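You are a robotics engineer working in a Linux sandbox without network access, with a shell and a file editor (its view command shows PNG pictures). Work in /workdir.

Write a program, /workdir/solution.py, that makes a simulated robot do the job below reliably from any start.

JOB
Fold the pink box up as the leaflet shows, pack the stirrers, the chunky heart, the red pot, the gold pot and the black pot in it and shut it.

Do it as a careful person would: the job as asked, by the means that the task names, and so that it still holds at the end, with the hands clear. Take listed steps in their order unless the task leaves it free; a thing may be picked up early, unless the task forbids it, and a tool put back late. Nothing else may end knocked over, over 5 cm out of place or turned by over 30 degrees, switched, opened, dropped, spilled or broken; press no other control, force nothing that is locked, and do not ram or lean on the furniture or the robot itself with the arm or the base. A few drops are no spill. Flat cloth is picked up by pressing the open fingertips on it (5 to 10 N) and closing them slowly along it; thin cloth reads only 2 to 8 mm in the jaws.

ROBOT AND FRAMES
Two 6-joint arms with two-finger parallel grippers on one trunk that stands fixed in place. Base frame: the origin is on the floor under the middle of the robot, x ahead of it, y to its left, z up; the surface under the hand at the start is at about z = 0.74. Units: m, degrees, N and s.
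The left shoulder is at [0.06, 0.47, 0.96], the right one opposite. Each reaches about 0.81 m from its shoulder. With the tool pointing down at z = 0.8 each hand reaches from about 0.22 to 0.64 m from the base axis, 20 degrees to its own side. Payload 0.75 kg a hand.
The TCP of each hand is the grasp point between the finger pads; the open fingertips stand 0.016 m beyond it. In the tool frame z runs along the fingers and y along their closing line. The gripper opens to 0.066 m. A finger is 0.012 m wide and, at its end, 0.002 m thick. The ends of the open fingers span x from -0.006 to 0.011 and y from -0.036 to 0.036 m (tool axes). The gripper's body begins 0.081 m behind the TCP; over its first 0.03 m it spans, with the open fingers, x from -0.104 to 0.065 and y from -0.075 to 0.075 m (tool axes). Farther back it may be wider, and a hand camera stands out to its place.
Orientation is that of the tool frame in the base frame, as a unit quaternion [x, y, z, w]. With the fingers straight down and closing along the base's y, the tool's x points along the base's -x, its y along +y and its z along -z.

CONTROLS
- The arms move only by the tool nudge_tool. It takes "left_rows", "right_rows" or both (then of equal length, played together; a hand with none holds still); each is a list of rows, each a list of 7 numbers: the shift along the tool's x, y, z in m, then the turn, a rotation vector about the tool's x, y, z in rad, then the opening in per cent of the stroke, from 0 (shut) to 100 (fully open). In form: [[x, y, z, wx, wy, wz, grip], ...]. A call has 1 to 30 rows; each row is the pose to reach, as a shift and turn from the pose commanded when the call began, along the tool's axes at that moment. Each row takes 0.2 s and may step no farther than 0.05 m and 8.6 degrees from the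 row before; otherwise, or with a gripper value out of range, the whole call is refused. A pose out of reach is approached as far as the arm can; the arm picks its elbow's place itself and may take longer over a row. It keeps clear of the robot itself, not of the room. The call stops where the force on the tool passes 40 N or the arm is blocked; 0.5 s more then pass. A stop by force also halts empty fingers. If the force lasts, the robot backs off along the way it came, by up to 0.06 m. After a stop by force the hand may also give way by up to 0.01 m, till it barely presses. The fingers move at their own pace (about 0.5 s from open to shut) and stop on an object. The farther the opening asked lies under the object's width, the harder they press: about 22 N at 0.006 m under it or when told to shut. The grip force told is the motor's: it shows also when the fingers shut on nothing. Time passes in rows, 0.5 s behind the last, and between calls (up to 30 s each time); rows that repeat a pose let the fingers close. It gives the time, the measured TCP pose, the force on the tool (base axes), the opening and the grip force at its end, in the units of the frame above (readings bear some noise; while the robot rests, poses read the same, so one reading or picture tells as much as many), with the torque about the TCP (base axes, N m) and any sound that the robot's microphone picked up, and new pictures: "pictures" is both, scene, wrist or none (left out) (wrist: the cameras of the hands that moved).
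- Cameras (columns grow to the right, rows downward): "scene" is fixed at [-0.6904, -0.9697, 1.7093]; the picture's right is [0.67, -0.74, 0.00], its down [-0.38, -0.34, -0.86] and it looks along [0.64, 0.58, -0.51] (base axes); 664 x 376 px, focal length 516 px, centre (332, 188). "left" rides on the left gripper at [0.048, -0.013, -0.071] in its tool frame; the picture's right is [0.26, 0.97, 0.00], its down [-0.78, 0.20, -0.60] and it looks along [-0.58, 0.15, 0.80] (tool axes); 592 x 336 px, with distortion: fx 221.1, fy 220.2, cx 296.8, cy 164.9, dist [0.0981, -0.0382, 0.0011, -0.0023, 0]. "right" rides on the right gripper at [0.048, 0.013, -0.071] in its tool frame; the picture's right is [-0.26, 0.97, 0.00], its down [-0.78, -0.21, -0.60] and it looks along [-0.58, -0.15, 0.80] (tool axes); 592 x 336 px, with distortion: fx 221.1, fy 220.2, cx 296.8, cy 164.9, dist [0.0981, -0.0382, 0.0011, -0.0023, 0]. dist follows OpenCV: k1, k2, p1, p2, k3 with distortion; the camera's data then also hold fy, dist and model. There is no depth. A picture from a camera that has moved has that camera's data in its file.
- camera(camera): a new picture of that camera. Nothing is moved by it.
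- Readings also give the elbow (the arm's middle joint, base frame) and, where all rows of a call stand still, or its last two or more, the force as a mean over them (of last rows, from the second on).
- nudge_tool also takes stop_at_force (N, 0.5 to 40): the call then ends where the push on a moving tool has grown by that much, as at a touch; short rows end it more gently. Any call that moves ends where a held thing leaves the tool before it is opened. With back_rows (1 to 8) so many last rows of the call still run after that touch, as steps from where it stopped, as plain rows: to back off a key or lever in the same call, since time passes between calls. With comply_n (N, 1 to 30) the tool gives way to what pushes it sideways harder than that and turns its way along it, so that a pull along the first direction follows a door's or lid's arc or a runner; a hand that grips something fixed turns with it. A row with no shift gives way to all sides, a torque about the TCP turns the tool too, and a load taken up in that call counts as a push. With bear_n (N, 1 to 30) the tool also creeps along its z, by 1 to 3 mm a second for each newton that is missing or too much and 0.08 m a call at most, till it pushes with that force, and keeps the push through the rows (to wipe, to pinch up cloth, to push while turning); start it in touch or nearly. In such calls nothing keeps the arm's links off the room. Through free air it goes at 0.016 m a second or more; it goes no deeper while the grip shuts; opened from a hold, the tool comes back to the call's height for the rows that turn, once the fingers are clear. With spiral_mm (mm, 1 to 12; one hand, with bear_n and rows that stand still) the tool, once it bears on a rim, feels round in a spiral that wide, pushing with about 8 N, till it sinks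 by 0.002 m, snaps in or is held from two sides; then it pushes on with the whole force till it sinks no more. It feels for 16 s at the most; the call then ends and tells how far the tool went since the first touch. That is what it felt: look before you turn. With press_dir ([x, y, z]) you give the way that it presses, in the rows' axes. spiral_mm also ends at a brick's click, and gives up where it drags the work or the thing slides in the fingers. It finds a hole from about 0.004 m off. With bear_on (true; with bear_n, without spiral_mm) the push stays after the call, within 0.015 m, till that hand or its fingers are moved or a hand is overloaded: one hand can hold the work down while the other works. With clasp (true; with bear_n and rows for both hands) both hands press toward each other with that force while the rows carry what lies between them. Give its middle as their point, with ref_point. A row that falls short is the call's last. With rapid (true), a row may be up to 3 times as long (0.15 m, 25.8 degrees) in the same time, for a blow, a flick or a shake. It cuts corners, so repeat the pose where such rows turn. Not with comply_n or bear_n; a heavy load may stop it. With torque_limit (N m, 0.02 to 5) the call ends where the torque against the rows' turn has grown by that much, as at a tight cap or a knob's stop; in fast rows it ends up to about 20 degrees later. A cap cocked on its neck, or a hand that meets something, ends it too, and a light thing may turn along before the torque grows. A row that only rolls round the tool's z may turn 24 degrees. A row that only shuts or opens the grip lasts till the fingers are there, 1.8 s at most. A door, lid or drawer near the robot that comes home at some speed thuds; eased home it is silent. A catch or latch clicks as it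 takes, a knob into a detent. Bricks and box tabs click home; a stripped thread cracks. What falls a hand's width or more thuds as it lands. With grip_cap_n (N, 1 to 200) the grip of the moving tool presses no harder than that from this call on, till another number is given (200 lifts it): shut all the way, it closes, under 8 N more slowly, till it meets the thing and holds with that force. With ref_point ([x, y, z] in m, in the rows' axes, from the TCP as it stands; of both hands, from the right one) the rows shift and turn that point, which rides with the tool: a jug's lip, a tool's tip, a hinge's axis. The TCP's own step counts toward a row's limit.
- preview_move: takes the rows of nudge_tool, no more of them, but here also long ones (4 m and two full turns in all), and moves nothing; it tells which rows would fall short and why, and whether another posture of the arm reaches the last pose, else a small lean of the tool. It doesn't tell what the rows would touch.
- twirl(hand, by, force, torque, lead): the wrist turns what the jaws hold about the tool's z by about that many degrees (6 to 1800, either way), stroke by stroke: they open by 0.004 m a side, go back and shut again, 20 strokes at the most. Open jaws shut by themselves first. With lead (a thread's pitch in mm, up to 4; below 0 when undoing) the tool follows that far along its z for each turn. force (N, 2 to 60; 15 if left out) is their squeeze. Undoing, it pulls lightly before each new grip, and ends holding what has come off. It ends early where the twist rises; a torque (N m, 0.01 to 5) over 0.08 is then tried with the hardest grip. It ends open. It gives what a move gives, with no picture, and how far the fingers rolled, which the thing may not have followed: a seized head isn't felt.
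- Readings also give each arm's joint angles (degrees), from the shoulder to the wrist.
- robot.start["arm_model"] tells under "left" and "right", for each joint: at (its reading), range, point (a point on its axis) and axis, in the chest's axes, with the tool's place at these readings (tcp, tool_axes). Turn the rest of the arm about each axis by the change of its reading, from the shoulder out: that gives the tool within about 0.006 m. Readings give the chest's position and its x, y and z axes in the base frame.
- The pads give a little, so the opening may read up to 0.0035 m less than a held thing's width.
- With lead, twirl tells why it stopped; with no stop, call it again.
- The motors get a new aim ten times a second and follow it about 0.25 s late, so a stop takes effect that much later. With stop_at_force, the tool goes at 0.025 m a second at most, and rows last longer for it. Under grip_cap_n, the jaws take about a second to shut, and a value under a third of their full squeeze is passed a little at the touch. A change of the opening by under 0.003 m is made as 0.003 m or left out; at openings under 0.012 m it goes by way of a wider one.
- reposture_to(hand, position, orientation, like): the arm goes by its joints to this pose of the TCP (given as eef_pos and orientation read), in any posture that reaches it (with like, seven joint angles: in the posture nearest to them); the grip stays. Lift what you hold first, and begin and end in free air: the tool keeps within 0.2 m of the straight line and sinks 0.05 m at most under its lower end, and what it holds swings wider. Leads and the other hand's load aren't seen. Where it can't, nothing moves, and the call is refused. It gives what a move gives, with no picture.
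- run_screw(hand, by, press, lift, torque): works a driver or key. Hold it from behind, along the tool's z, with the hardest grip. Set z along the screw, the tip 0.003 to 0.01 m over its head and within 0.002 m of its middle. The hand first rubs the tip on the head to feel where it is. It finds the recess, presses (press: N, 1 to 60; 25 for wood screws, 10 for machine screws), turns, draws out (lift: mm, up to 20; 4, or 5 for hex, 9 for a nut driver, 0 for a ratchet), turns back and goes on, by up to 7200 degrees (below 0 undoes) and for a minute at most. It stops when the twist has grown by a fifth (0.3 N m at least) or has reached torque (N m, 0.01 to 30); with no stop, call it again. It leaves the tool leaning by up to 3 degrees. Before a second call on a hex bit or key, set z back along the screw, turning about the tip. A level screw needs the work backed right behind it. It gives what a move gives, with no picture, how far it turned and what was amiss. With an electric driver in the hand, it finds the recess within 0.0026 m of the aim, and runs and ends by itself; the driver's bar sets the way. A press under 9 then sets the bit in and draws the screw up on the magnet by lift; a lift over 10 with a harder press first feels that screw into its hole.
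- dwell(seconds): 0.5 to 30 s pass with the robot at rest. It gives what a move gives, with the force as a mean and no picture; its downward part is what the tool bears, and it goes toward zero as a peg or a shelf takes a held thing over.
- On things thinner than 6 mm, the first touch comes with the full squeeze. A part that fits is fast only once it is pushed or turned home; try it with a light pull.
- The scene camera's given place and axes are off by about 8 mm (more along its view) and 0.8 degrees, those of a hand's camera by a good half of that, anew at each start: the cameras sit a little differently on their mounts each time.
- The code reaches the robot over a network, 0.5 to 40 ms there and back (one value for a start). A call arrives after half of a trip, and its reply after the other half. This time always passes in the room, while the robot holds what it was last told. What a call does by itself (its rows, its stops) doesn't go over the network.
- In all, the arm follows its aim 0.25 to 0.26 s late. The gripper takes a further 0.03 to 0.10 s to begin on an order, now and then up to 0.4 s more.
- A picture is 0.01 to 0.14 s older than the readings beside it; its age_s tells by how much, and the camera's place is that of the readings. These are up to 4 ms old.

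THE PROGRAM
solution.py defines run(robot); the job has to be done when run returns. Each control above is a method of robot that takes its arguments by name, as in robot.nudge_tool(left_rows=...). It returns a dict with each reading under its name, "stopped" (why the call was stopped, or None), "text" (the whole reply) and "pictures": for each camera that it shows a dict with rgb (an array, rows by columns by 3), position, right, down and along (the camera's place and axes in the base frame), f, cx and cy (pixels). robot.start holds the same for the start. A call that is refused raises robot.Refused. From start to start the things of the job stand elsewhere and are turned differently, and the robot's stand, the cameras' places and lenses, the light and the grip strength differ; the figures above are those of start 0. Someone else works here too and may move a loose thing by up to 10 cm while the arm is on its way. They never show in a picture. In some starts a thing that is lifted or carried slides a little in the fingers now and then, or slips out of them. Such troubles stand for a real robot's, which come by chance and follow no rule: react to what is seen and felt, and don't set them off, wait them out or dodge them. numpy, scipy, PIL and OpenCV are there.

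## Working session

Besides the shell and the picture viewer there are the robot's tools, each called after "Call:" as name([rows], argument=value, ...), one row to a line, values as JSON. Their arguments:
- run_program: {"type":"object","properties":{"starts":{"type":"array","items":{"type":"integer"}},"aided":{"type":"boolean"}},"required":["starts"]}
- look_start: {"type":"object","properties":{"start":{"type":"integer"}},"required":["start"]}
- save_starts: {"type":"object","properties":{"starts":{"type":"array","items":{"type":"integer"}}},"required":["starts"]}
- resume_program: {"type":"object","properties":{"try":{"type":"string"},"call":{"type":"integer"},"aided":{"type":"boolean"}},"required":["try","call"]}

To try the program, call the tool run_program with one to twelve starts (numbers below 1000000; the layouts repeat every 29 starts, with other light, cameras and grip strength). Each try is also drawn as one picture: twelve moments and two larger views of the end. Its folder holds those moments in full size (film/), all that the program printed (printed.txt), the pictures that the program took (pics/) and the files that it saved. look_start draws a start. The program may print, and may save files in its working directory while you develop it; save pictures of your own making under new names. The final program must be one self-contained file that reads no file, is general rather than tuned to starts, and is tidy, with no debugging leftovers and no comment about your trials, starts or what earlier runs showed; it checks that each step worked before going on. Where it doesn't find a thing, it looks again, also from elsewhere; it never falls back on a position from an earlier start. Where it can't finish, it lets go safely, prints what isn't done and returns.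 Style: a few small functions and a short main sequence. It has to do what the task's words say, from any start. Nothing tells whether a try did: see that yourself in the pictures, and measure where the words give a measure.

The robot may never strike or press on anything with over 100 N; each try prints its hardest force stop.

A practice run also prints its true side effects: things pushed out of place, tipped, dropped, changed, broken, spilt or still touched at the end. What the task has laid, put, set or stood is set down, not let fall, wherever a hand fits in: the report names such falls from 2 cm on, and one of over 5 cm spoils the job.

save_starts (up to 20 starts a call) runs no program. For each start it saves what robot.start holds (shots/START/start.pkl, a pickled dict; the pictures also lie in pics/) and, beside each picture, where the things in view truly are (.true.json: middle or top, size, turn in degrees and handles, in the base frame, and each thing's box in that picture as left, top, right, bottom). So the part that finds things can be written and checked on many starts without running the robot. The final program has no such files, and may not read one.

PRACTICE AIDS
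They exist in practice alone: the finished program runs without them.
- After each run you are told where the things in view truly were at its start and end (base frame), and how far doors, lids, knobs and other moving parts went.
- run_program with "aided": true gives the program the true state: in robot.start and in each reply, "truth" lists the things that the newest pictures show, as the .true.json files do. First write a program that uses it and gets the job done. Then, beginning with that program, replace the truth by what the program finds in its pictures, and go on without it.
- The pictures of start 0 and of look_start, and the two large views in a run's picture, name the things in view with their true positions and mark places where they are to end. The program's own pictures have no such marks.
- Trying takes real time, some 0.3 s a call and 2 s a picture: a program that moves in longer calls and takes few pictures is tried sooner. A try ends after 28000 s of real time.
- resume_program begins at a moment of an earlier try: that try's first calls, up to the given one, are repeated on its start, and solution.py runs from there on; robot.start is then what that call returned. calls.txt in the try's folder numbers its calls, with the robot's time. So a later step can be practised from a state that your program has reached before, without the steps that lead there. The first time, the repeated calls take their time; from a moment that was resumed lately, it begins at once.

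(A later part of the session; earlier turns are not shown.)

```bash
cd /workdir && cat v3/1_arms.py
```

```text
"""Folds the pink box, packs five things in it and shuts it.

Both arms are first calibrated on the flat blank. From then on a model of the box is fitted to the hand cameras'
pictures before and after each step, and a step that has not worked is done again.

The box's frame lies on the table under the middle of its base, with X toward its right side and Y toward its lid.
"""
from contextlib import suppress

import cv2
import numpy as np
from scipy import ndimage
from scipy.spatial import cKDTree
from scipy.spatial.transform import Rotation

TABLE = 0.74
X, Y, Z = np.eye(3)


class Trouble(Exception):
    """A step cannot be carried out."""


# ---------------------------------------------------------------------------------------------------------- geometry

def unit(v):
    return np.asarray(v, float) / np.linalg.norm(v)


def rotmat(v):
    return cv2.Rodrigues(np.asarray(v, float))[0]


def rotvec(R):
    return Rotation.from_matrix(R).as_rotvec()


def rx(angle):
    return rotmat(angle * X)


def ry(angle):
    return rotmat(angle * Y)


def rz(angle):
    return rotmat(angle * Z)


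def pose(R=np.eye(3), p=(0, 0, 0)):
    T = np.eye(4)
    T[:3, :3], T[:3, 3] = R, p
    return T


def inv(T):
    return pose(T[:3, :3].T, -T[:3, :3].T @ T[:3, 3])


def apply(T, pts):
    return np.asarray(pts, float) @ T[:3, :3].T + T[:3, 3]


def twist(x):
    return pose(rotmat(x[:3]), x[3:6])


def shifted(T, shift):
    return pose(T[:3, :3], T[:3, 3] + shift)


def raised(T, height):
    return shifted(T, height * Z)


def flat(x, y, yaw):
    """A place on the table."""
    return pose(rz(yaw), [x, y, TABLE])


def laid_flat(T):
    return flat(T[0, 3], T[1, 3], np.arctan2(T[1, 0], T[0, 0]))


def slid(T, x):
    """The place after a shift and a turn in its own plane."""
    return T @ pose(rz(x[2]), [x[0], x[1], 0])


def blend(A, B, t):
    return pose(A[:3, :3] @ rotmat(t * rotvec(A[:3, :3].T @ B[:3, :3])), A[:3, 3] + t * (B[:3, 3] - A[:3, 3]))


def apart(A, B):
    """The distance and the angle between two poses."""
    return np.linalg.norm(A[:3, 3] - B[:3, 3]), np.linalg.norm(rotvec(A[:3, :3].T @ B[:3, :3]))


def subdivide(ways, step, turn):
    """Marks (leg, fraction) that cut lists of poses into steps of at most the given length and turn."""
    marks = []
    for i, legs in enumerate(zip(*[zip(way, way[1:]) for way in ways])):
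        count = int(max(max(d / step, a / turn) for d, a in (apart(*leg) for leg in legs))) + 1
        marks += [(i, (k + 1) / count) for k in range(count)]
    return marks


def along_lines(lines, spacing):
    """Points spread over line segments, with the segments' directions."""
    pts, directions = [], []
    for a, b in lines:
        count = int(np.linalg.norm(b - a) / spacing) - 1
        pts += [a + (b - a) * (i + 1) / (count + 1) for i in range(count)]
        directions += [unit(b - a)] * count
    return np.array(pts), np.array(directions)


def solve(residuals, spread, scale, start, rounds=5):
    """Robust least squares with a normal prior of the given spread around zero."""
    x = np.array(start, float)
    for _ in range(rounds):
        r = residuals(x)
        J = np.column_stack([(residuals(x + 1e-3 * step) - r) * 1e3 for step in np.diag(spread)])
        z = x / spread
        for _ in range(6):
            w = 0.25 / (scale**2 + (r + J @ (z - x / spread))**2)
            z = np.linalg.solve(J.T @ (w[:, None] * J) + np.eye(len(x)), J.T @ (w * (J @ (x / spread) - r)))
        settled, x = np.abs(z - x / spread).max() < 0.02, z * spread
        if settled:
            break
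    return x


# -------------------------------------------------------------------------------------------------------- kinematics

SIGN = {"left": -1.0, "right": 1.0}
SHOULDER = {hand: np.array([0.06, -0.47 * sign, 0.96]) for hand, sign in SIGN.items()}
UPPER, UPPER_LEAN, FORE, HAND = np.hypot(0.0594, 0.3), np.arctan2(0.0594, 0.3), 0.3, 0.2
TOOL_AXES = np.array([[0, 0, 1.0], [0, 1, 0], [-1, 0, 0]])
LIMITS = np.radians([[-175, 175], [-104, 70], [2, 178], [-168, 168], [-105, 126], [-168, 168]])
COMPLIANCE = np.array([0.007, 0.0038, 0.0044, 0.025, 0.027, 0.05])
FRICTION = np.radians([0.27, 0.53, 0.46, 0.15, 0.15, 0.3])
STROKE = 0.066
TIP = np.array([0.004, 0.0, 0.016])


def fk(hand, q):
    s = SIGN[hand]
    R = rz(s * q[0])
    elbow = SHOULDER[hand] + R @ ry(q[1] + UPPER_LEAN)[:, 2] * UPPER
    R = R @ ry(q[1] + q[2] - np.pi / 2)
    wrist = elbow + R[:, 0] * FORE
    R = R @ rx(s * q[3]) @ ry(q[4]) @ rx(s * q[5])
    return pose(R @ TOOL_AXES, wrist + R[:, 0] * HAND)


def ik(hand, T):
    """The joint angles for a pose of the tool, or None where it is too far away."""
    s, wrist = SIGN[hand], T[:3, 3] - HAND * T[:3, 2] - SHOULDER[hand]
    d = np.linalg.norm(wrist)
    if d > UPPER + FORE - 1e-4:
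        return None
    yaw, line = np.arctan2(wrist[1], wrist[0]), np.arctan2(np.hypot(wrist[0], wrist[1]), wrist[2])
    upper = line - np.arccos((UPPER**2 + d * d - FORE**2) / (2 * UPPER * d)) - UPPER_LEAN
    fore = line + np.arccos((FORE**2 + d * d - UPPER**2) / (2 * FORE * d))
    M = (rz(yaw) @ ry(fore - np.pi / 2)).T @ T[:3, :3] @ TOOL_AXES.T
    roll, pitch, spin = np.arctan2(M[1, 0], -M[2, 0]), np.arccos(np.clip(M[0, 0], -1, 1)), np.arctan2(M[0, 1], M[0, 2])
    return np.array([s * yaw, upper, fore - upper, s * roll, pitch, s * spin])


def levers(q):
    """How far the upper arm, the forearm and the hand stand out from the vertical."""
    fore = np.sin(q[1] + q[2])
    return np.sin(q[1] + UPPER_LEAN), fore, fore * np.cos(q[4]) + np.cos(q[1] + q[2]) * np.sin(q[4]) * np.cos(q[3])


def droop(q):
    """How far the soft joints hang below their command."""
    upper, fore, hand = levers(q)
    wrist = fore * np.cos(q[3]) * np.cos(q[4]) + np.cos(q[1] + q[2]) * np.sin(q[4])
    return np.radians([0, 0.78 * upper + 0.62 * fore + 0.18 * hand, 0.69 * fore,
                       -0.7 * fore * np.sin(q[4]) * np.sin(q[3]), 0.33 * wrist, 0])


def give(hand, q, force):
    """How far the command has to lead the joints for the fingertips to push with a force."""
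    if not force.any():
        return 0.0
    tip = apply(fk(hand, q), TIP)
    return COMPLIANCE * [(apply(fk(hand, q + 1e-6 * e), TIP) - tip) @ force * 1e6 for e in np.eye(6)]


def true_joints(q, error):
    """Where the joints truly stand at a reading, given their offsets and the sag of the links."""
    upper, fore, hand = levers(q)
    return q + error[:6] + [0, error[6] * (0.5 * upper + 0.5 * fore - 0.8), error[7] * (fore - 0.9), 0, error[8] * hand, 0]


def camera_pose(pic):
    u, _, vt = np.linalg.svd(np.column_stack([pic["right"], pic["down"], pic["along"]]))
    return pose(u @ vt, pic["position"])


# -------------------------------------------------------------------------------------------------------- hand poses

def down(yaw, pitch=0.0, roll=0.0):
    """The hand pointing down and facing the azimuth `yaw`; `pitch` tilts its fingers that way."""
    return rz(np.radians(yaw)) @ ry(-np.radians(pitch)) @ rx(np.radians(roll)) @ np.diag([-1.0, 1, -1])


def slant(toward, degrees):
    """Down, leaning so that the tip goes toward a level direction."""
    a = np.radians(degrees)
    return np.sin(a) * unit([toward[0], toward[1], 0]) - np.cos(a) * Z


def hand_at(frame, tip, pointing, closing, offset=0.0):
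    """The tool's pose that puts a fingertip, `offset` along the closing line from the middle, on a point of a frame."""
    z = unit(pointing)
    y = unit(closing - z * np.dot(closing, z))
    R = np.column_stack([np.cross(y, z), y, z])
    return frame @ pose(R, np.asarray(tip, float) - R @ (TIP + offset * Y))


PARK = {"left": pose(down(-45), [0.3, 0.27, 0.98]), "right": pose(down(45), [0.3, -0.3, 1.0])}


# -------------------------------------------------------------------------------------------------------------- arms

class Arm:
    """One arm: its calibration, its last reading, the true pose that it aims at and the command that was sent for it.

    `error` holds six joint offsets, three sags and the six errors of the camera's mount; `balance` its colour gains."""

    def __init__(self, hand, start):
        self.hand, self.error, self.balance = hand, np.zeros(15), np.ones(3)
        self.grip, self.push = STROKE, np.zeros(3)
        self.note(start)
        self.reset()
        self.mount = inv(self.read) @ camera_pose(start["pictures"][hand])

    def note(self, reply):
        turn = Rotation.from_quat(reply[f"{self.hand}_orientation"]).as_matrix()
        self.read = pose(turn, reply[f"{self.hand}_eef_pos"])
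        self.q = np.radians(np.delete(reply[f"{self.hand}_joint angles"], 2))
        self.gap, self.squeeze = reply[f"{self.hand}_finger_gap"], reply[f"{self.hand}_gripper_force"]
        self.force = np.array(reply[f"{self.hand}_contact_force"])

    def reset(self):
        """Takes the last reading for the aim and for a guess at the command."""
        self.aim, self.aim_q, self.lead = self.tool(), self.q, np.zeros(6)
        self.command, self.in_step = self.read, False

    def correction(self, q, error):
        return fk(self.hand, true_joints(q, error)) @ inv(fk(self.hand, q))

    def tool(self):
        return self.correction(self.q, self.error) @ self.read

    def tip(self, frame, offset=0.0):
        return apply(inv(frame) @ self.tool(), TIP + offset * Y)

    def motors(self, T):
        """The readings at which the tool truly has a pose, or None."""
        q = ik(self.hand, T)
        return q if q is None else 2 * q - self.error[:6] - true_joints(q - self.error[:6], self.error)

    def reaches(self, T, margin=0.04, elbow=0.3):
        q = self.motors(T)
        if q is None:
            return False
        return bool(np.all((q > LIMITS[:, 0] + margin) & (q < LIMITS[:, 1] - margin)) and q[2] > elbow and q[4] > 0.12)

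    def at_ease(self, T):
        return self.reaches(T, elbow=0.52)

    def within_reach(self, T):
        """The pose, drawn back toward the shoulder till the arm reaches it with ease."""
        for _ in range(40):
            if self.at_ease(T):
                break
            T = shifted(T, 0.01 * unit((SHOULDER[self.hand] - T[:3, 3]) * [1, 1, 0]))
        return T

    def must_reach(self, path):
        if not all(self.reaches(T, 0.0) for T in path):
            raise Trouble(f"the {self.hand} arm does not reach {path[-1][:3, 3].round(3)}")

    def way_to(self, T):
        """Poses on the way to a pose, with the wrist rolling the way that its stop allows."""
        self.must_reach([T])
        roll = SIGN[self.hand] * (self.motors(T)[5] - self.aim_q[5])
        return [blend(self.aim @ pose(rz(roll)), T, t) @ pose(rz(roll * (t - 1))) for t in np.linspace(0, 1, 9)[1:]]

    def commands(self, path, push):
        """The commands for a path of true poses, leading each joint by its friction and its load."""
        commands, before = [], self.push
        self.push = before if push is None else np.array(push, float)
        for i, T in enumerate(path):
            q = self.motors(T)
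            self.lead = np.clip(self.lead + (q - self.aim_q) / np.radians(0.15), -1, 1)
            self.aim, self.aim_q = T, q
            force = before + (self.push - before) * (i + 1) / len(path)
            commands.append(fk(self.hand, q + self.lead * FRICTION - droop(q) + give(self.hand, q, force)))
        return commands

    def rows(self, plan):
        """The rows of one call for a list of (command, opening)."""
        steps = [(inv(self.command) @ T, np.clip(100 * gap / STROKE, 0, 100)) for T, gap in plan]
        self.command, self.grip = plan[-1]
        return [np.r_[step[:3, 3], rotvec(step[:3, :3]), opening].tolist() for step, opening in steps]


class Rig:
    """The robot with both arms."""

    def __init__(self, robot):
        self.robot, self.clicks, self.stopped = robot, 0, ""
        self.left, self.right = self.arms = [Arm(hand, robot.start) for hand in SIGN]
        self.regain(self.arms)

    def call(self, name, **args):
        reply = getattr(self.robot, name)(**args)
        self.clicks += str(reply.get("heard")).count("click")
        for arm in self.arms:
            if f"{arm.hand}_eef_pos" in reply:
                arm.note(reply)
        return reply

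    def look(self, arm):
        return View(self.call("camera", camera=arm.hand)["pictures"][arm.hand], arm)

    def hold(self, arm):
        """Commands the joints to stay where they are, which makes the command known; in a tight spot that is refused."""
        arm.reset()
        T = fk(arm.hand, arm.q - droop(arm.q))
        with suppress(self.robot.Refused):
            self.call("reposture_to", hand=arm.hand, position=T[:3, 3].tolist(),
                      orientation=Rotation.from_matrix(T[:3, :3]).as_quat().tolist(),
                      like=np.degrees(np.insert(arm.q, 2, 0)).tolist())
            arm.command, arm.in_step = T, True

    def regain(self, halted, others=()):
        """Sets the commands anew after a stop. The halted hands cease to push, the others push again."""
        for arm in self.arms:
            if arm in halted or arm in others:
                self.hold(arm)
        for arm in halted:
            arm.push = np.zeros(3)
        for arm in others:
            if arm.push.any():
                self.press(arm, arm.push)

    def wait(self, seconds):
        stopped = self.call("dwell", seconds=seconds)["stopped"]
        if stopped:
            self.regain([arm for arm in self.arms if arm.hand in stopped], self.arms)

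    def send(self, plans, **options):
        """Plays equally long lists of (command, opening), one for each arm; tells whether they ran to their end."""
        ways = {arm: [arm.command] + [T for T, _ in plan] for arm, plan in plans.items()}
        marks = subdivide(ways.values(), 0.048, 0.145)
        self.stopped = ""
        for first in range(0, len(marks), 30):
            rows = {f"{arm.hand}_rows": arm.rows([(blend(ways[arm][i], plan[i][0], t), plan[i][1])
                                                  for i, t in marks[first:first + 30]]) for arm, plan in plans.items()}
            reply = self.call("nudge_tool", **rows, **options)
            if reply["stopped"] or "out of reach" in reply["text"]:
                self.regain(plans, self.arms if reply["stopped"] else ())
                self.stopped = reply["stopped"] or ""
                return False
        return True

    def move(self, paths, gaps=None, pushes=None, speed=0.03, **options):
        """Leads arms through equally long lists of true poses, at most `speed` metres a row.

        An arm's opening is one value or one for each pose; its push grows evenly to the given force."""
        ways = {arm: [arm.aim, *path] for arm, path in paths.items()}
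        marks = subdivide(ways.values(), min(speed, 0.034), min(0.115, 8 * speed))
        paths, plans = {arm: [blend(way[i], way[i + 1], t) for i, t in marks] for arm, way in ways.items()}, {}
        for arm, path in paths.items():
            arm.must_reach(path)
        for arm, path in paths.items():
            gap = (gaps or {}).get(arm, arm.grip)
            openings = [arm.grip, *gap] if np.ndim(gap) else [gap] * len(ways[arm])
            openings = np.interp([i + t for i, t in marks], range(len(openings)), openings)
            plans[arm] = list(zip(arm.commands(path, (pushes or {}).get(arm)), openings))
        return self.send(plans, **options)

    def go(self, arm, *poses, gap=None, push=None, **options):
        return self.move({arm: poses}, None if gap is None else {arm: gap}, {arm: push}, **options)

    def insist(self, arm, *poses, rows=1, **options):
        """Goes through poses, or stays at one for some rows, also if card that slides in the fingers ends the call."""
        for _ in range(5):
            self.go(arm, *poses * rows, **options)
            if "left the tool" not in self.stopped:
                return

    def swing(self, arm, T, **options):
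        """Goes to a pose in free air; if the hand ends beside it, the command is set anew and it goes once more."""
        for _ in range(2):
            if not arm.in_step:
                self.hold(arm)
            self.go(arm, *arm.way_to(T), **options)
            SWINGS.append((self.robot.n, arm.hand, *apart(arm.tool(), T)))  # DEV
            if apart(arm.tool(), T)[0] < 0.006:
                return
            log("OFF", self.robot.n, arm.hand, (arm.tool() - T)[:3, 3])  # DEV
            arm.in_step = False

    def press(self, arm, force):
        self.go(arm, arm.aim, arm.aim, push=force)

    def park(self, arm):
        """Takes a hand up and aside."""
        if apart(arm.aim, PARK[arm.hand])[0] > 0.05:
            if arm.aim[2, 3] < TABLE + 0.12:
                self.go(arm, arm.within_reach(raised(arm.aim, TABLE + 0.13 - arm.aim[2, 3])), push=0 * Z)
            self.swing(arm, PARK[arm.hand])
```

```bash
cd /workdir && cat v3/3_fold.py
```

```text
# ---------------------------------------------------------------------------------------------------- creasing flaps

# spots on each crease at which the right hand may stand astride it
STANCES = {"right side": [(0.0965, 0), (0.0965, 0.04), (0.0965, 0.07)], "left side": [(-0.0965, 0.04), (-0.0965, 0.07)],
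           "right lid wing": [(0.0924, 0.22)], "left lid wing": [(-0.0924, 0.24)],
           "lid flap": [(0, 0.3005)], "wall top": [(0, -0.1444)]}


class Straddle:
    """The right hand astride a flap: one finger stands on the panel beside the crease, the other beyond the flap's edge."""

    def __init__(self, rig, frame, name):
        outward = PANELS[name].outward
        self.rig, self.arm, self.side = rig, rig.right, np.sign(outward @ (Y - X))
        self.width = 0.0494 if name == "wall top" else PANELS[name].width
        self.floor, self.inside, self.press = CARD, 0.009, 0
        stances = [frame @ pose(rz(np.arctan2(-outward[1], -outward[0])), [*spot, 0]) for spot in STANCES[name]]
        self.ease, self.frame = best([(self.room(T) - 0.06 * i, T) for i, T in enumerate(stances)])

    def at(self, lean, gap, height=0.0, further=0.0):
        """The hand with its standing finger `inside` the crease, or a little further."""
        tip = [self.inside + further, 0, self.floor + height + 0.002 * np.sin(np.radians(max(lean, 0)))]
        return hand_at(self.frame, tip, slant(X, -lean), self.side * X, self.side * gap / 2)

    def room(self, stance):
        """How well, up to 1, a stance keeps the arm from being stretched and the hand from the robot's stand."""
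        self.frame = stance
        poses = self.at(0, STROKE, 0.075), self.at(-2.5, STROKE), self.at(44, 0.045)
        elbow = min(self.arm.motors(T)[2] if self.arm.reaches(T) else -9 for T in poses)
        return min(1, (elbow - 0.35) / 0.35, (poses[0][0, 3] - 0.255) / 0.02)

    def most_lean(self):
        return next((lean for lean in range(44, 12, -4) if self.arm.reaches(self.at(lean, 0.02, further=0.004))), 12)

    def push(self, most=31):
        """The push of the standing finger, eased where the reading nears the robot's limit or has passed it."""
        self.press *= 0.8 if np.linalg.norm(self.arm.force) > most or "its limit" in self.rig.stopped else 1
        return -self.press * Z

    def seat(self, rest, press, inside):
        """Stands one finger on the panel and closes the other on the flap's edge; gives how far that stands out."""
        rig, arm, lean = self.rig, self.arm, -2.5 if rest < 4 else -1.0
        span = self.width * np.cos(np.radians(rest))
        self.press, self.inside = press, min(inside, max(STROKE - span - 0.008, (STROKE - span) * 0.55))
        wide = min(STROKE, span + self.inside + 0.01)
        rig.swing(arm, self.at(lean, wide, 0.075), gap=wide)
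        rig.go(arm, self.at(lean, wide, 0.012))
        rig.go(arm, self.at(lean, wide), speed=0.006, push=-5 * Z)
        self.floor = arm.tip(self.frame, self.side * wide / 2)[2]
        rig.go(arm, *[self.at(lean, wide)] * 2, push=-press * Z)
        gaps = np.linspace(wide, span + self.inside - 0.002, 4)[1:]
        rig.go(arm, *[self.at(lean, gap) for gap in gaps], gap=gaps, grip_cap_n=10)
        tru(rig, f"   seat floor {self.floor * 1e3:.1f} gap {arm.gap * 1e3:.1f}/{(span + self.inside) * 1e3:.1f} {arm.squeeze}")  # DEV
        return span

    def stroke(self, rest, top):
        """Rolls the hand about the standing finger, so that the other one lifts the flap's edge by friction."""
        rig, arm = self.rig, self.arm
        span = self.seat(rest, 25, 0.009)
        rig.go(arm, arm.aim, gap=span - 0.006)
        for lean in np.arange(12, min(top, self.most_lean()) + 1, 8):
            rig.go(arm, self.at(lean, arm.gap, further=0.002), gap=arm.gap - 0.008, speed=0.006,
                   push=self.push(24 if lean == 12 else 31), grip_cap_n=11 - 0.13 * lean)
            if arm.squeeze < 1:
                break
        if arm.squeeze > 0.5:
            rig.wait(7)
        tru(rig, f"   stroke {lean} {arm.squeeze}")  # DEV
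        self.leave(lean)

    def opening(self, angle, lean):
        """The gap at which the outer finger holds the flap at an angle, by its face or by its tip."""
        angle, lean = np.radians([angle, lean])
        rise, tilt = CARD / 2 + 0.002 * np.sin(lean), angle - lean
        face = self.width * np.cos(tilt) + CARD / 2 * np.sin(tilt) + self.inside * np.cos(lean) - rise * np.sin(lean)
        if angle <= np.pi / 2:
            return face
        return max(face, (CARD / 2 + self.inside * np.sin(angle) + rise * np.cos(angle)) / np.sin(tilt))

    def turn_over(self, rest, top):
        """Closes on a flap that is well up and rolls it over, then holds it till the crease has set."""
        self.seat(rest, 20, 0.04)
        top = min(top, 70 + 2600 * self.inside)
        upright = min(90, top - 10)
        angles = np.r_[np.linspace(rest, upright, 4)[1:], np.linspace(upright, top, 7)[1:]]
        leans = np.interp(angles, [min(70, rest), 130], [-1, min(40, self.most_lean())])
        gaps = np.array([self.opening(*state) for state in zip(angles, leans)])
        for part in np.split(np.arange(9), [3, 5, 7]):
            self.rig.insist(self.arm, *[self.at(leans[i], gaps[i]) for i in part], gap=gaps[part] - 0.0015, speed=0.005,
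                            push=self.push(), grip_cap_n=14)
        self.rig.wait(9)
        tru(self.rig, f"   over {top:.0f} {self.arm.squeeze}")  # DEV
        self.leave(leans[-1])

    def leave(self, lean):
        """Opens the hand fully, so that the flap springs back clear of it, and takes it up."""
        rig, arm = self.rig, self.arm
        rig.go(arm, arm.aim, arm.aim, gap=arm.gap, push=-8 * Z)
        rig.go(arm, self.at(0.3 * lean, STROKE, 0.002), gap=[STROKE], speed=0.008, push=0 * Z)
        rig.go(arm, self.at(0, STROKE, 0.08))


def crease(rig, box, name, goal, top):
    """Bends a flap, as far as `top` degrees, until it springs back to no less than the goal."""
    rest, tipped = box.angles.get(name, 0), box.tipped()
    for slack in np.arange(-5, 6).clip(0):
        guesses = either(name, np.arange(rest, max(0.7 * top, rest + 1), 15))
        frame = box.look(rig.right, CREASE_VIEWS[name], *guesses)
        if box.in_glare(name, rest):
            box.look(rig.right, raised(CREASE_VIEWS[name], 0.13), *guesses)
        rest = box.angles[name]
        if rest >= goal - slack:
            return
        if box.tipped() != tipped:
            raise Trouble("the box has rocked over")
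        if rest > 33:
            Straddle(rig, frame, name).turn_over(rest, top)
        else:
            Straddle(rig, frame, name).stroke(max(rest, 0), min(top, 44))
    raise Trouble(f"the {name} does not stay folded")


def handiest_wall(box):
    """The side whose wall is up and that lies best for the right hand."""
    return max(SIDE, key=lambda s: (box.angles.get(f"{SIDE[s]} side", 0) > 55, s * (box.place[0, 3] - 0.355)))


def slide_box(rig, box, x, y, tipped=False):
    """Slides the box, squared up, to a place by one of its raised side walls; gives its frame there.

    With its back wall up the box rests either on its base or, `tipped`, on its lid."""
    arm, goal = rig.right, flat(x, y, np.pi)
    for _ in range(4):
        back = box.angles.get("back wall")
        postures = [{"tipped": state, "back wall": back} for state in (False, True) if back]
        frame = box.look(arm, CREASE_VIEWS[f"{SIDE[handiest_wall(box)]} side"], *postures)
        distance, turn = apart(box.place, goal)
        if distance < 0.008 and turn < 0.06 and box.tipped() == tipped:
            return frame
        s, before = handiest_wall(box), tray(box.angles)
        grip = hand_at(np.eye(4), [s * 0.0965, 0.03, 0.026], -Z, X)
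        overhang = 0.051 * np.cos(np.radians(box.angles[f"{SIDE[s]} side"]))
        astride = frame @ before @ shifted(grip, s * X * max(overhang - 0.018, 0))
        rig.swing(arm, raised(astride, 0.07), gap=0.054)
        rig.go(arm, astride)
        rig.go(arm, frame @ before @ grip, gap=0, grip_cap_n=200)
        box.angles["tipped"] = tipped
        after = tray(box.angles)
        way = [blend(frame, goal @ inv(box.place) @ frame, t) @ blend(before, after, t) for t in (0.2, 0.4, 0.6, 0.8, 1, 1)]
        rig.go(arm, *[T @ grip for T in way], speed=0.015)
        box.place = laid_flat(arm.aim @ inv(after @ grip))
        rig.go(arm, arm.aim, gap=0.045)
        rig.go(arm, raised(arm.aim, 0.07))
    raise Trouble("the box does not slide to its place")


def put_back(rig, box, x, y):
    """Slides the box back to its place if it was last seen well off it."""
    distance, turn = apart(box.place, flat(x, y, np.pi))
    if distance > 0.02 or turn > 0.12:
        slide_box(rig, box, x, y)


def pin(rig, arm, frame, spot, toward, lean):
    """Holds the box down with the fingertips."""
    def at(height):
        return hand_at(frame, [*spot, height], slant(toward, lean), -Y)

    rig.swing(arm, at(0.1), gap=0)
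    rig.go(arm, at(0.015))
    rig.go(arm, at(CARD), speed=0.006, push=-5 * Z)
    rig.go(arm, *[at(arm.tip(frame)[2])] * 2, push=-22 * Z)


def unpin(rig, arm):
    rig.go(arm, raised(arm.aim, 0.003), push=0 * Z)
    rig.go(arm, raised(arm.aim @ pose(p=-0.06 * Z), 0.045))


# ---------------------------------------------------------------------------------------------------------- the tray

# where the box lies while its ears and its front wall are raised, and while its inner wall is rolled in
EAR_PLACE, ROLL_PLACE = (0.36, -0.2), (0.386, -0.075)


def raise_sides(rig, box):
    """Creases the side wall that is easier to get at, and the other one after sliding the box to a good place."""
    first = max(SIDE, key=lambda s: Straddle(rig, box.place, f"{SIDE[s]} side").ease)
    goals, tops, places = {1: 72, -1: 81}, {1: 127, -1: 142}, {1: 0.394, -1: 0.345}
    crease(rig, box, f"{SIDE[first]} side", 62, tops[first])
    for s in (-first, first):
        if box.angles.get(f"{SIDE[s]} side", 0) < goals[s]:
            slide_box(rig, box, places[s], -0.2)
            crease(rig, box, f"{SIDE[s]} side", goals[s], tops[s])
    slide_box(rig, box, *EAR_PLACE)


def swing_ear(rig, frame, s, t, leaning, rest, top=148):
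    """Pinches an ear from above, sets its leaning wall upright and swings it about its crease."""
    def at(angle, side, wall=88.0, height=0.028):
        root = [s * (0.0965 + 0.04 * np.cos(np.radians(wall))), t * 0.0832, 0]
        return hand_at(frame @ pose(rz(s * t * np.radians(angle)), root), [0, t * 0.034, height], -Z, side * X)

    arm = rig.right
    side = min((1, -1), key=lambda side: abs(arm.motors(arm.within_reach(at((rest + top) / 2, side)))[5]))
    rig.swing(arm, at(rest, side, leaning, 0.09), gap=0.034)
    rig.go(arm, at(rest, side, leaning))
    rig.go(arm, at(rest, side), gap=0, grip_cap_n=200)
    rig.go(arm, *[at(angle, side) for angle in np.linspace(rest, top, 13)], speed=0.012)
    rig.wait(8)
    rig.go(arm, *[at(angle, side) for angle in np.linspace(top, 0.6 * top, 5)[1:]])
    rig.go(arm, at(0.6 * top, side, leaning), gap=0.02)
    rig.go(arm, raised(arm.aim, 0.07))


def fold_ear(rig, box, s, t):
    """Folds one ear in till it stays, while the left hand holds the box down."""
    name = f"{SIDE[s]} {END[t]} ear"
    for least in (81, 78, 75):
        put_back(rig, box, *EAR_PLACE)
        frame = box.look(rig.right, TRAY_VIEW)
        pin(rig, rig.left, frame, (-s * 0.072, -0.171), Y, 35)
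        swing_ear(rig, frame, s, t, box.angles[f"{SIDE[s]} side"], box.angles.get(name, 0))
        unpin(rig, rig.left)
        box.angles[name] = 86
        box.look(rig.right, TRAY_VIEW, *either(name, (0, 30, 60, 86)))
        if box.angles[name] > least:
            return
    raise Trouble(f"the {name} does not stay folded")


def fold_ears(rig, box):
    for s, t in ((-1, 1), (-1, -1), (1, -1), (1, 1)):
        fold_ear(rig, box, s, t)
    rig.park(rig.left)


def lift_front(rig, frame):
    """The left hand slips a finger under the inner wall's lifted edge and pushes the front wall upright."""
    def through(*spots, **options):
        rig.go(rig.left, *[hand_at(frame, [0, y, z], slant(Y, 40), -Y, STROKE / 2) for y, z in spots], **options)

    through((-0.215, 0.1), (-0.215, 0.012), gap=STROKE)
    through((-0.208, 0.002), (-0.188, 0.002), speed=0.004)
    through((-0.178, 0.012), (-0.164, 0.025), (-0.14, 0.035), (-0.115, 0.038), (-0.1, 0.04), (-0.0845, 0.04), speed=0.003)
    rig.wait(8)
    tru(rig, "   front held")  # DEV
    through((-0.12, 0.04), (-0.19, 0.06), (-0.2, 0.13))


def raise_front(rig, box):
    for _ in range(3):
        put_back(rig, box, *EAR_PLACE)
        crease(rig, box, "wall top", 9, 36)
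        pin(rig, rig.right, box.place, (0, 0.03), -Y, 25)
        lift_front(rig, box.look(rig.left, FRONT_VIEW))
        unpin(rig, rig.right)
        rig.park(rig.left)
        box.look(rig.right, CREASE_VIEWS["wall top"], *either("front wall", (0, 20, 40, 55)))
        if box.angles["front wall"] > 35:
            return
    raise Trouble("the front wall does not stay up")


def hold_near_wall(rig, frame):
    """The right hand stands the near side wall up, as a stop for the front wall, and presses the box down by it."""
    grip = hand_at(frame @ pose(ry(np.radians(3)), [0.0965, 0, 0]), [0, 0.04, 0.022], slant(-Y, 8), -X)
    rig.swing(rig.right, raised(grip, 0.08), gap=0.054)
    rig.go(rig.right, grip)
    rig.go(rig.right, grip, gap=0, grip_cap_n=200)
    rig.press(rig.right, -15 * Z)


def astride_front(frame, inward, height, lean, gap):
    """The left hand with its leading fingertip inside the front crease and above the table, all in mm."""
    tilt = rx(np.radians(lean))
    return hand_at(frame, [-0.07, inward / 1000 - 0.0865, height / 1000], tilt @ slant(-X, 10), tilt @ -Y, -gap / 2000)


def roll_over(rig, frame, hooked):
    """The left hand's leading finger lays the inner wall over and down while the other one backs the front wall.

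    An inner wall that is `hooked` over already is taken from above. The hand ends pinching both walls; this tells
    whether they lie together."""
    def through(*steps, push=0, speed=0.003):
        for step in steps:
            rig.insist(arm, astride_front(frame, *step), gap=[step[3] / 1000], speed=speed, push=-push * Z)
        tru(rig, f"   roll {steps[-1][:2]} {(arm.tip(frame, -arm.gap / 2)[1:] * 1e3 + [86.5, 0]).round()} {arm.gap} {arm.squeeze} {arm.force}")  # DEV

    arm = rig.left
    if hooked:
        rig.swing(arm, astride_front(frame, -15, 140, 38, 66), gap=STROKE)
        through((-15, 78, 38, 66), (30, 76, 38, 66), (44, 72, 34, 58), speed=0.006)
    else:
        rig.swing(arm, astride_front(frame, -92, 140, 25, 60), gap=0.06)
        through((-92, 76, 25, 60), (-70, 76, 25, 60), (-45, 84, 25, 60), (-14, 94, 25, 60), speed=0.02)
        through((5, 94, 25, 60), (22, 88, 25, 60), (33, 76, 25, 60))
    through((35, 62, 25, 54), (34, 50, 25, 45), push=10)
    for push in (10, 16, 22):
        through((33, 34, 22, 40), (33, 33, 22, 40), push=push)
        if arm.tip(frame, -arm.gap / 2)[2] < 0.038:
            break
    through((31, 22, 14, 35), (26, 15, 8, 29), (15, 13, 0, 18), push=4)
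    for lift in (0, 3, 6):
        rig.insist(arm, astride_front(frame, 8, 13, 0, 9), rows=3, gap=0, grip_cap_n=200, push=lift * Z)
        rig.wait(4)
        tru(rig, f"   pinched {arm.gap} {arm.tip(frame)}")  # DEV
        if arm.gap < 0.011:
            return True
    return False


def seat_tabs(rig, pinch, top):
    """Under the right hand's press, the left hand's pinch slides the tabs over their slots and lets them drop in."""
    rig.insist(rig.left, pinch, rows=4, gap=0)
    for force in (8, 0, -6):
        rig.insist(rig.right, top, rows=4, push=-force * Z)
        if rig.left.gap < 0.0089:
            break
    rig.insist(rig.right, top, rows=4, push=-31 * Z)
    rig.insist(rig.left, pinch, rows=5, gap=0.014)


def press_tabs(rig, frame):
    """The right hand presses on the double wall's ridge, which it finds by how deep it sinks, till both tabs click."""
    def top(height):
        return hand_at(frame, [0.08, ridge, height], slant(-Y, 20) + slant(-X, 18) + Z, -X - 0.4 * Y)

    left, right = rig.arms
    pinch, ridge = left.aim, -0.0815
    rig.swing(right, top(0.08), gap=0)
    for _ in range(8):
        rig.insist(right, top(0.064), push=0 * Z)
        rig.insist(left, pinch, rows=3, gap=0.013, push=0 * Z)
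        st(rig, frame, "loose")  # DEV
        for force in (4, 16, 30):
            rig.insist(right, top(0.055), rows=4, push=-force * Z)
        st(rig, frame, "pressed")  # DEV
        _, y, z = right.tip(frame)
        if z < 0.048:
            rig.insist(right, raised(right.tool(), 0.068 - z), push=0 * Z)
        else:
            seat_tabs(rig, pinch, top(0.055))
            st(rig, frame, "open")  # DEV
            if rig.clicks >= 2:
                rig.insist(left, pinch, gap=0.02)
                rig.insist(right, top(0.053), rows=4, push=-33 * Z)
                st(rig, frame, "free")  # DEV
                break
        if z < 0.0535:
            ridge += -0.0025 if y > ridge + 0.006 else 0.002
    unpin(rig, right)


def roll_inner_wall(rig, box):
    closed = {"front wall": 90, "wall top": 92, "inner wall": 87, "left side": 90, "right side": 90}
    sprung = [{"front wall": 53, "wall top": top, "inner wall": inner, "left side": 77, "right side": 77}
              for top, inner in ((15, 0), (40, 12), (45, 35), (40, 65))]
    for _ in range(3):
        frame = slide_box(rig, box, *ROLL_PLACE)
        hold_near_wall(rig, frame)
        hooked = box.angles["wall top"] + box.angles.get("inner wall", 0) > 45
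        pinched = roll_over(rig, box.look(rig.left, FRONT_VIEW, {"right side": 87}), hooked)
        rig.go(rig.right, rig.right.aim, gap=0.04, push=0 * Z)
        rig.go(rig.right, raised(rig.right.aim, 0.1))
        if pinched:
            press_tabs(rig, frame)
        rig.go(rig.left, rig.left.aim, gap=0.05)
        rig.park(rig.left)
        box.look(rig.right, CREASE_VIEWS["wall top"], closed, *sprung)
        if rig.clicks >= 2 and box.angles["front wall"] > 82:
            box.angles.update(closed)
            return
    raise Trouble("the inner wall's tabs do not click home")


# ----------------------------------------------------------------------------------------- the back wall and the lid

def on_lid(back, lid, along, out=0.0, flap=None):
    """The point (Y, z) on the lid or its flap, `out` beyond its middle plane, for the given angles of the creases."""
    lengths = np.array([0.0512, along] if flap is None else [0.0512, 0.1628, along])
    a = np.radians(np.cumsum([back, lid, flap][:len(lengths)]))
    return 0.0865 + lengths @ np.cos(a) + out * np.sin(a[-1]), CARD / 2 + lengths @ np.sin(a) - out * np.cos(a[-1])


def lift_lid(rig, frame):
    """The right hand slips a finger under the flap's lifted edge and raises the lid till the back wall is upright."""
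    def at(y, z, lean=52):
        return hand_at(frame, [0, y, z], slant(-Y, lean), -Y, -STROKE / 2)

    def under(back, lid):
        return at(*on_lid(back, lid, 0.15, CARD / 2), min(52, 66 - 0.45 * back))

    arm = rig.right
    rig.swing(arm, at(0.365, 0.08), gap=STROKE)
    rig.go(arm, at(0.365, 0.014))
    rig.go(arm, at(0.35, 0.007), at(0.33, 0.007), speed=0.004)
    sl(rig, frame)  # DEV
    rig.go(arm, at(0.305, 0.02), under(4, 10), under(14, 12), speed=0.003)
    sl(rig, frame)  # DEV
    rig.go(arm, *[under(back, 12) for back in np.linspace(20, 90, 8)], speed=0.008)
    sl(rig, frame)  # DEV
    rig.wait(8)
    rig.go(arm, under(78, 6), under(62, 2), under(46, 0), under(30, 0), speed=0.012)
    rig.go(arm, at(0.33, 0.13), at(0.36, 0.22, 45))


def raise_back(rig, box):
    for _ in range(4):
        flap = box.angles.get("lid flap", 0)
        box.look(rig.right, LID_VIEW, *[{"back wall": back, "lid flap": flap} for back in range(0, 50, 7)])
        if box.angles["back wall"] > 30:
            return
        put_back(rig, box, *ROLL_PLACE)
        crease(rig, box, "lid flap", 20, 44)
        pin(rig, rig.left, box.place, (-0.025, -0.015), Y - 0.4 * X, 27)
        lift_lid(rig, box.look(rig.right, CREASE_VIEWS["lid flap"]))
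        box.angles["back wall"] = 37
        unpin(rig, rig.left)
        rig.park(rig.left)
    raise Trouble("the back wall does not stay up")


def crease_lid(rig, box):
    """Creases the lid's wings and flap with the box tipped onto its lid, so that the table backs it."""
    slide_box(rig, box, *ROLL_PLACE, tipped=True)
    crease(rig, box, "left lid wing", 87, 152)
    slide_box(rig, box, 0.404, -0.08, tipped=True)
    crease(rig, box, "right lid wing", 87, 152)
    crease(rig, box, "lid flap", 50, 103)
    slide_box(rig, box, 0.372, -0.07)
    for name in ("left lid wing", "right lid wing"):
        box.look(rig.right, LID_VIEW, *either(name, (0, 45, 88)))
        if box.angles[name] < 75:
            raise Trouble(f"the {name} has not stayed folded")
    rig.park(rig.right)
```

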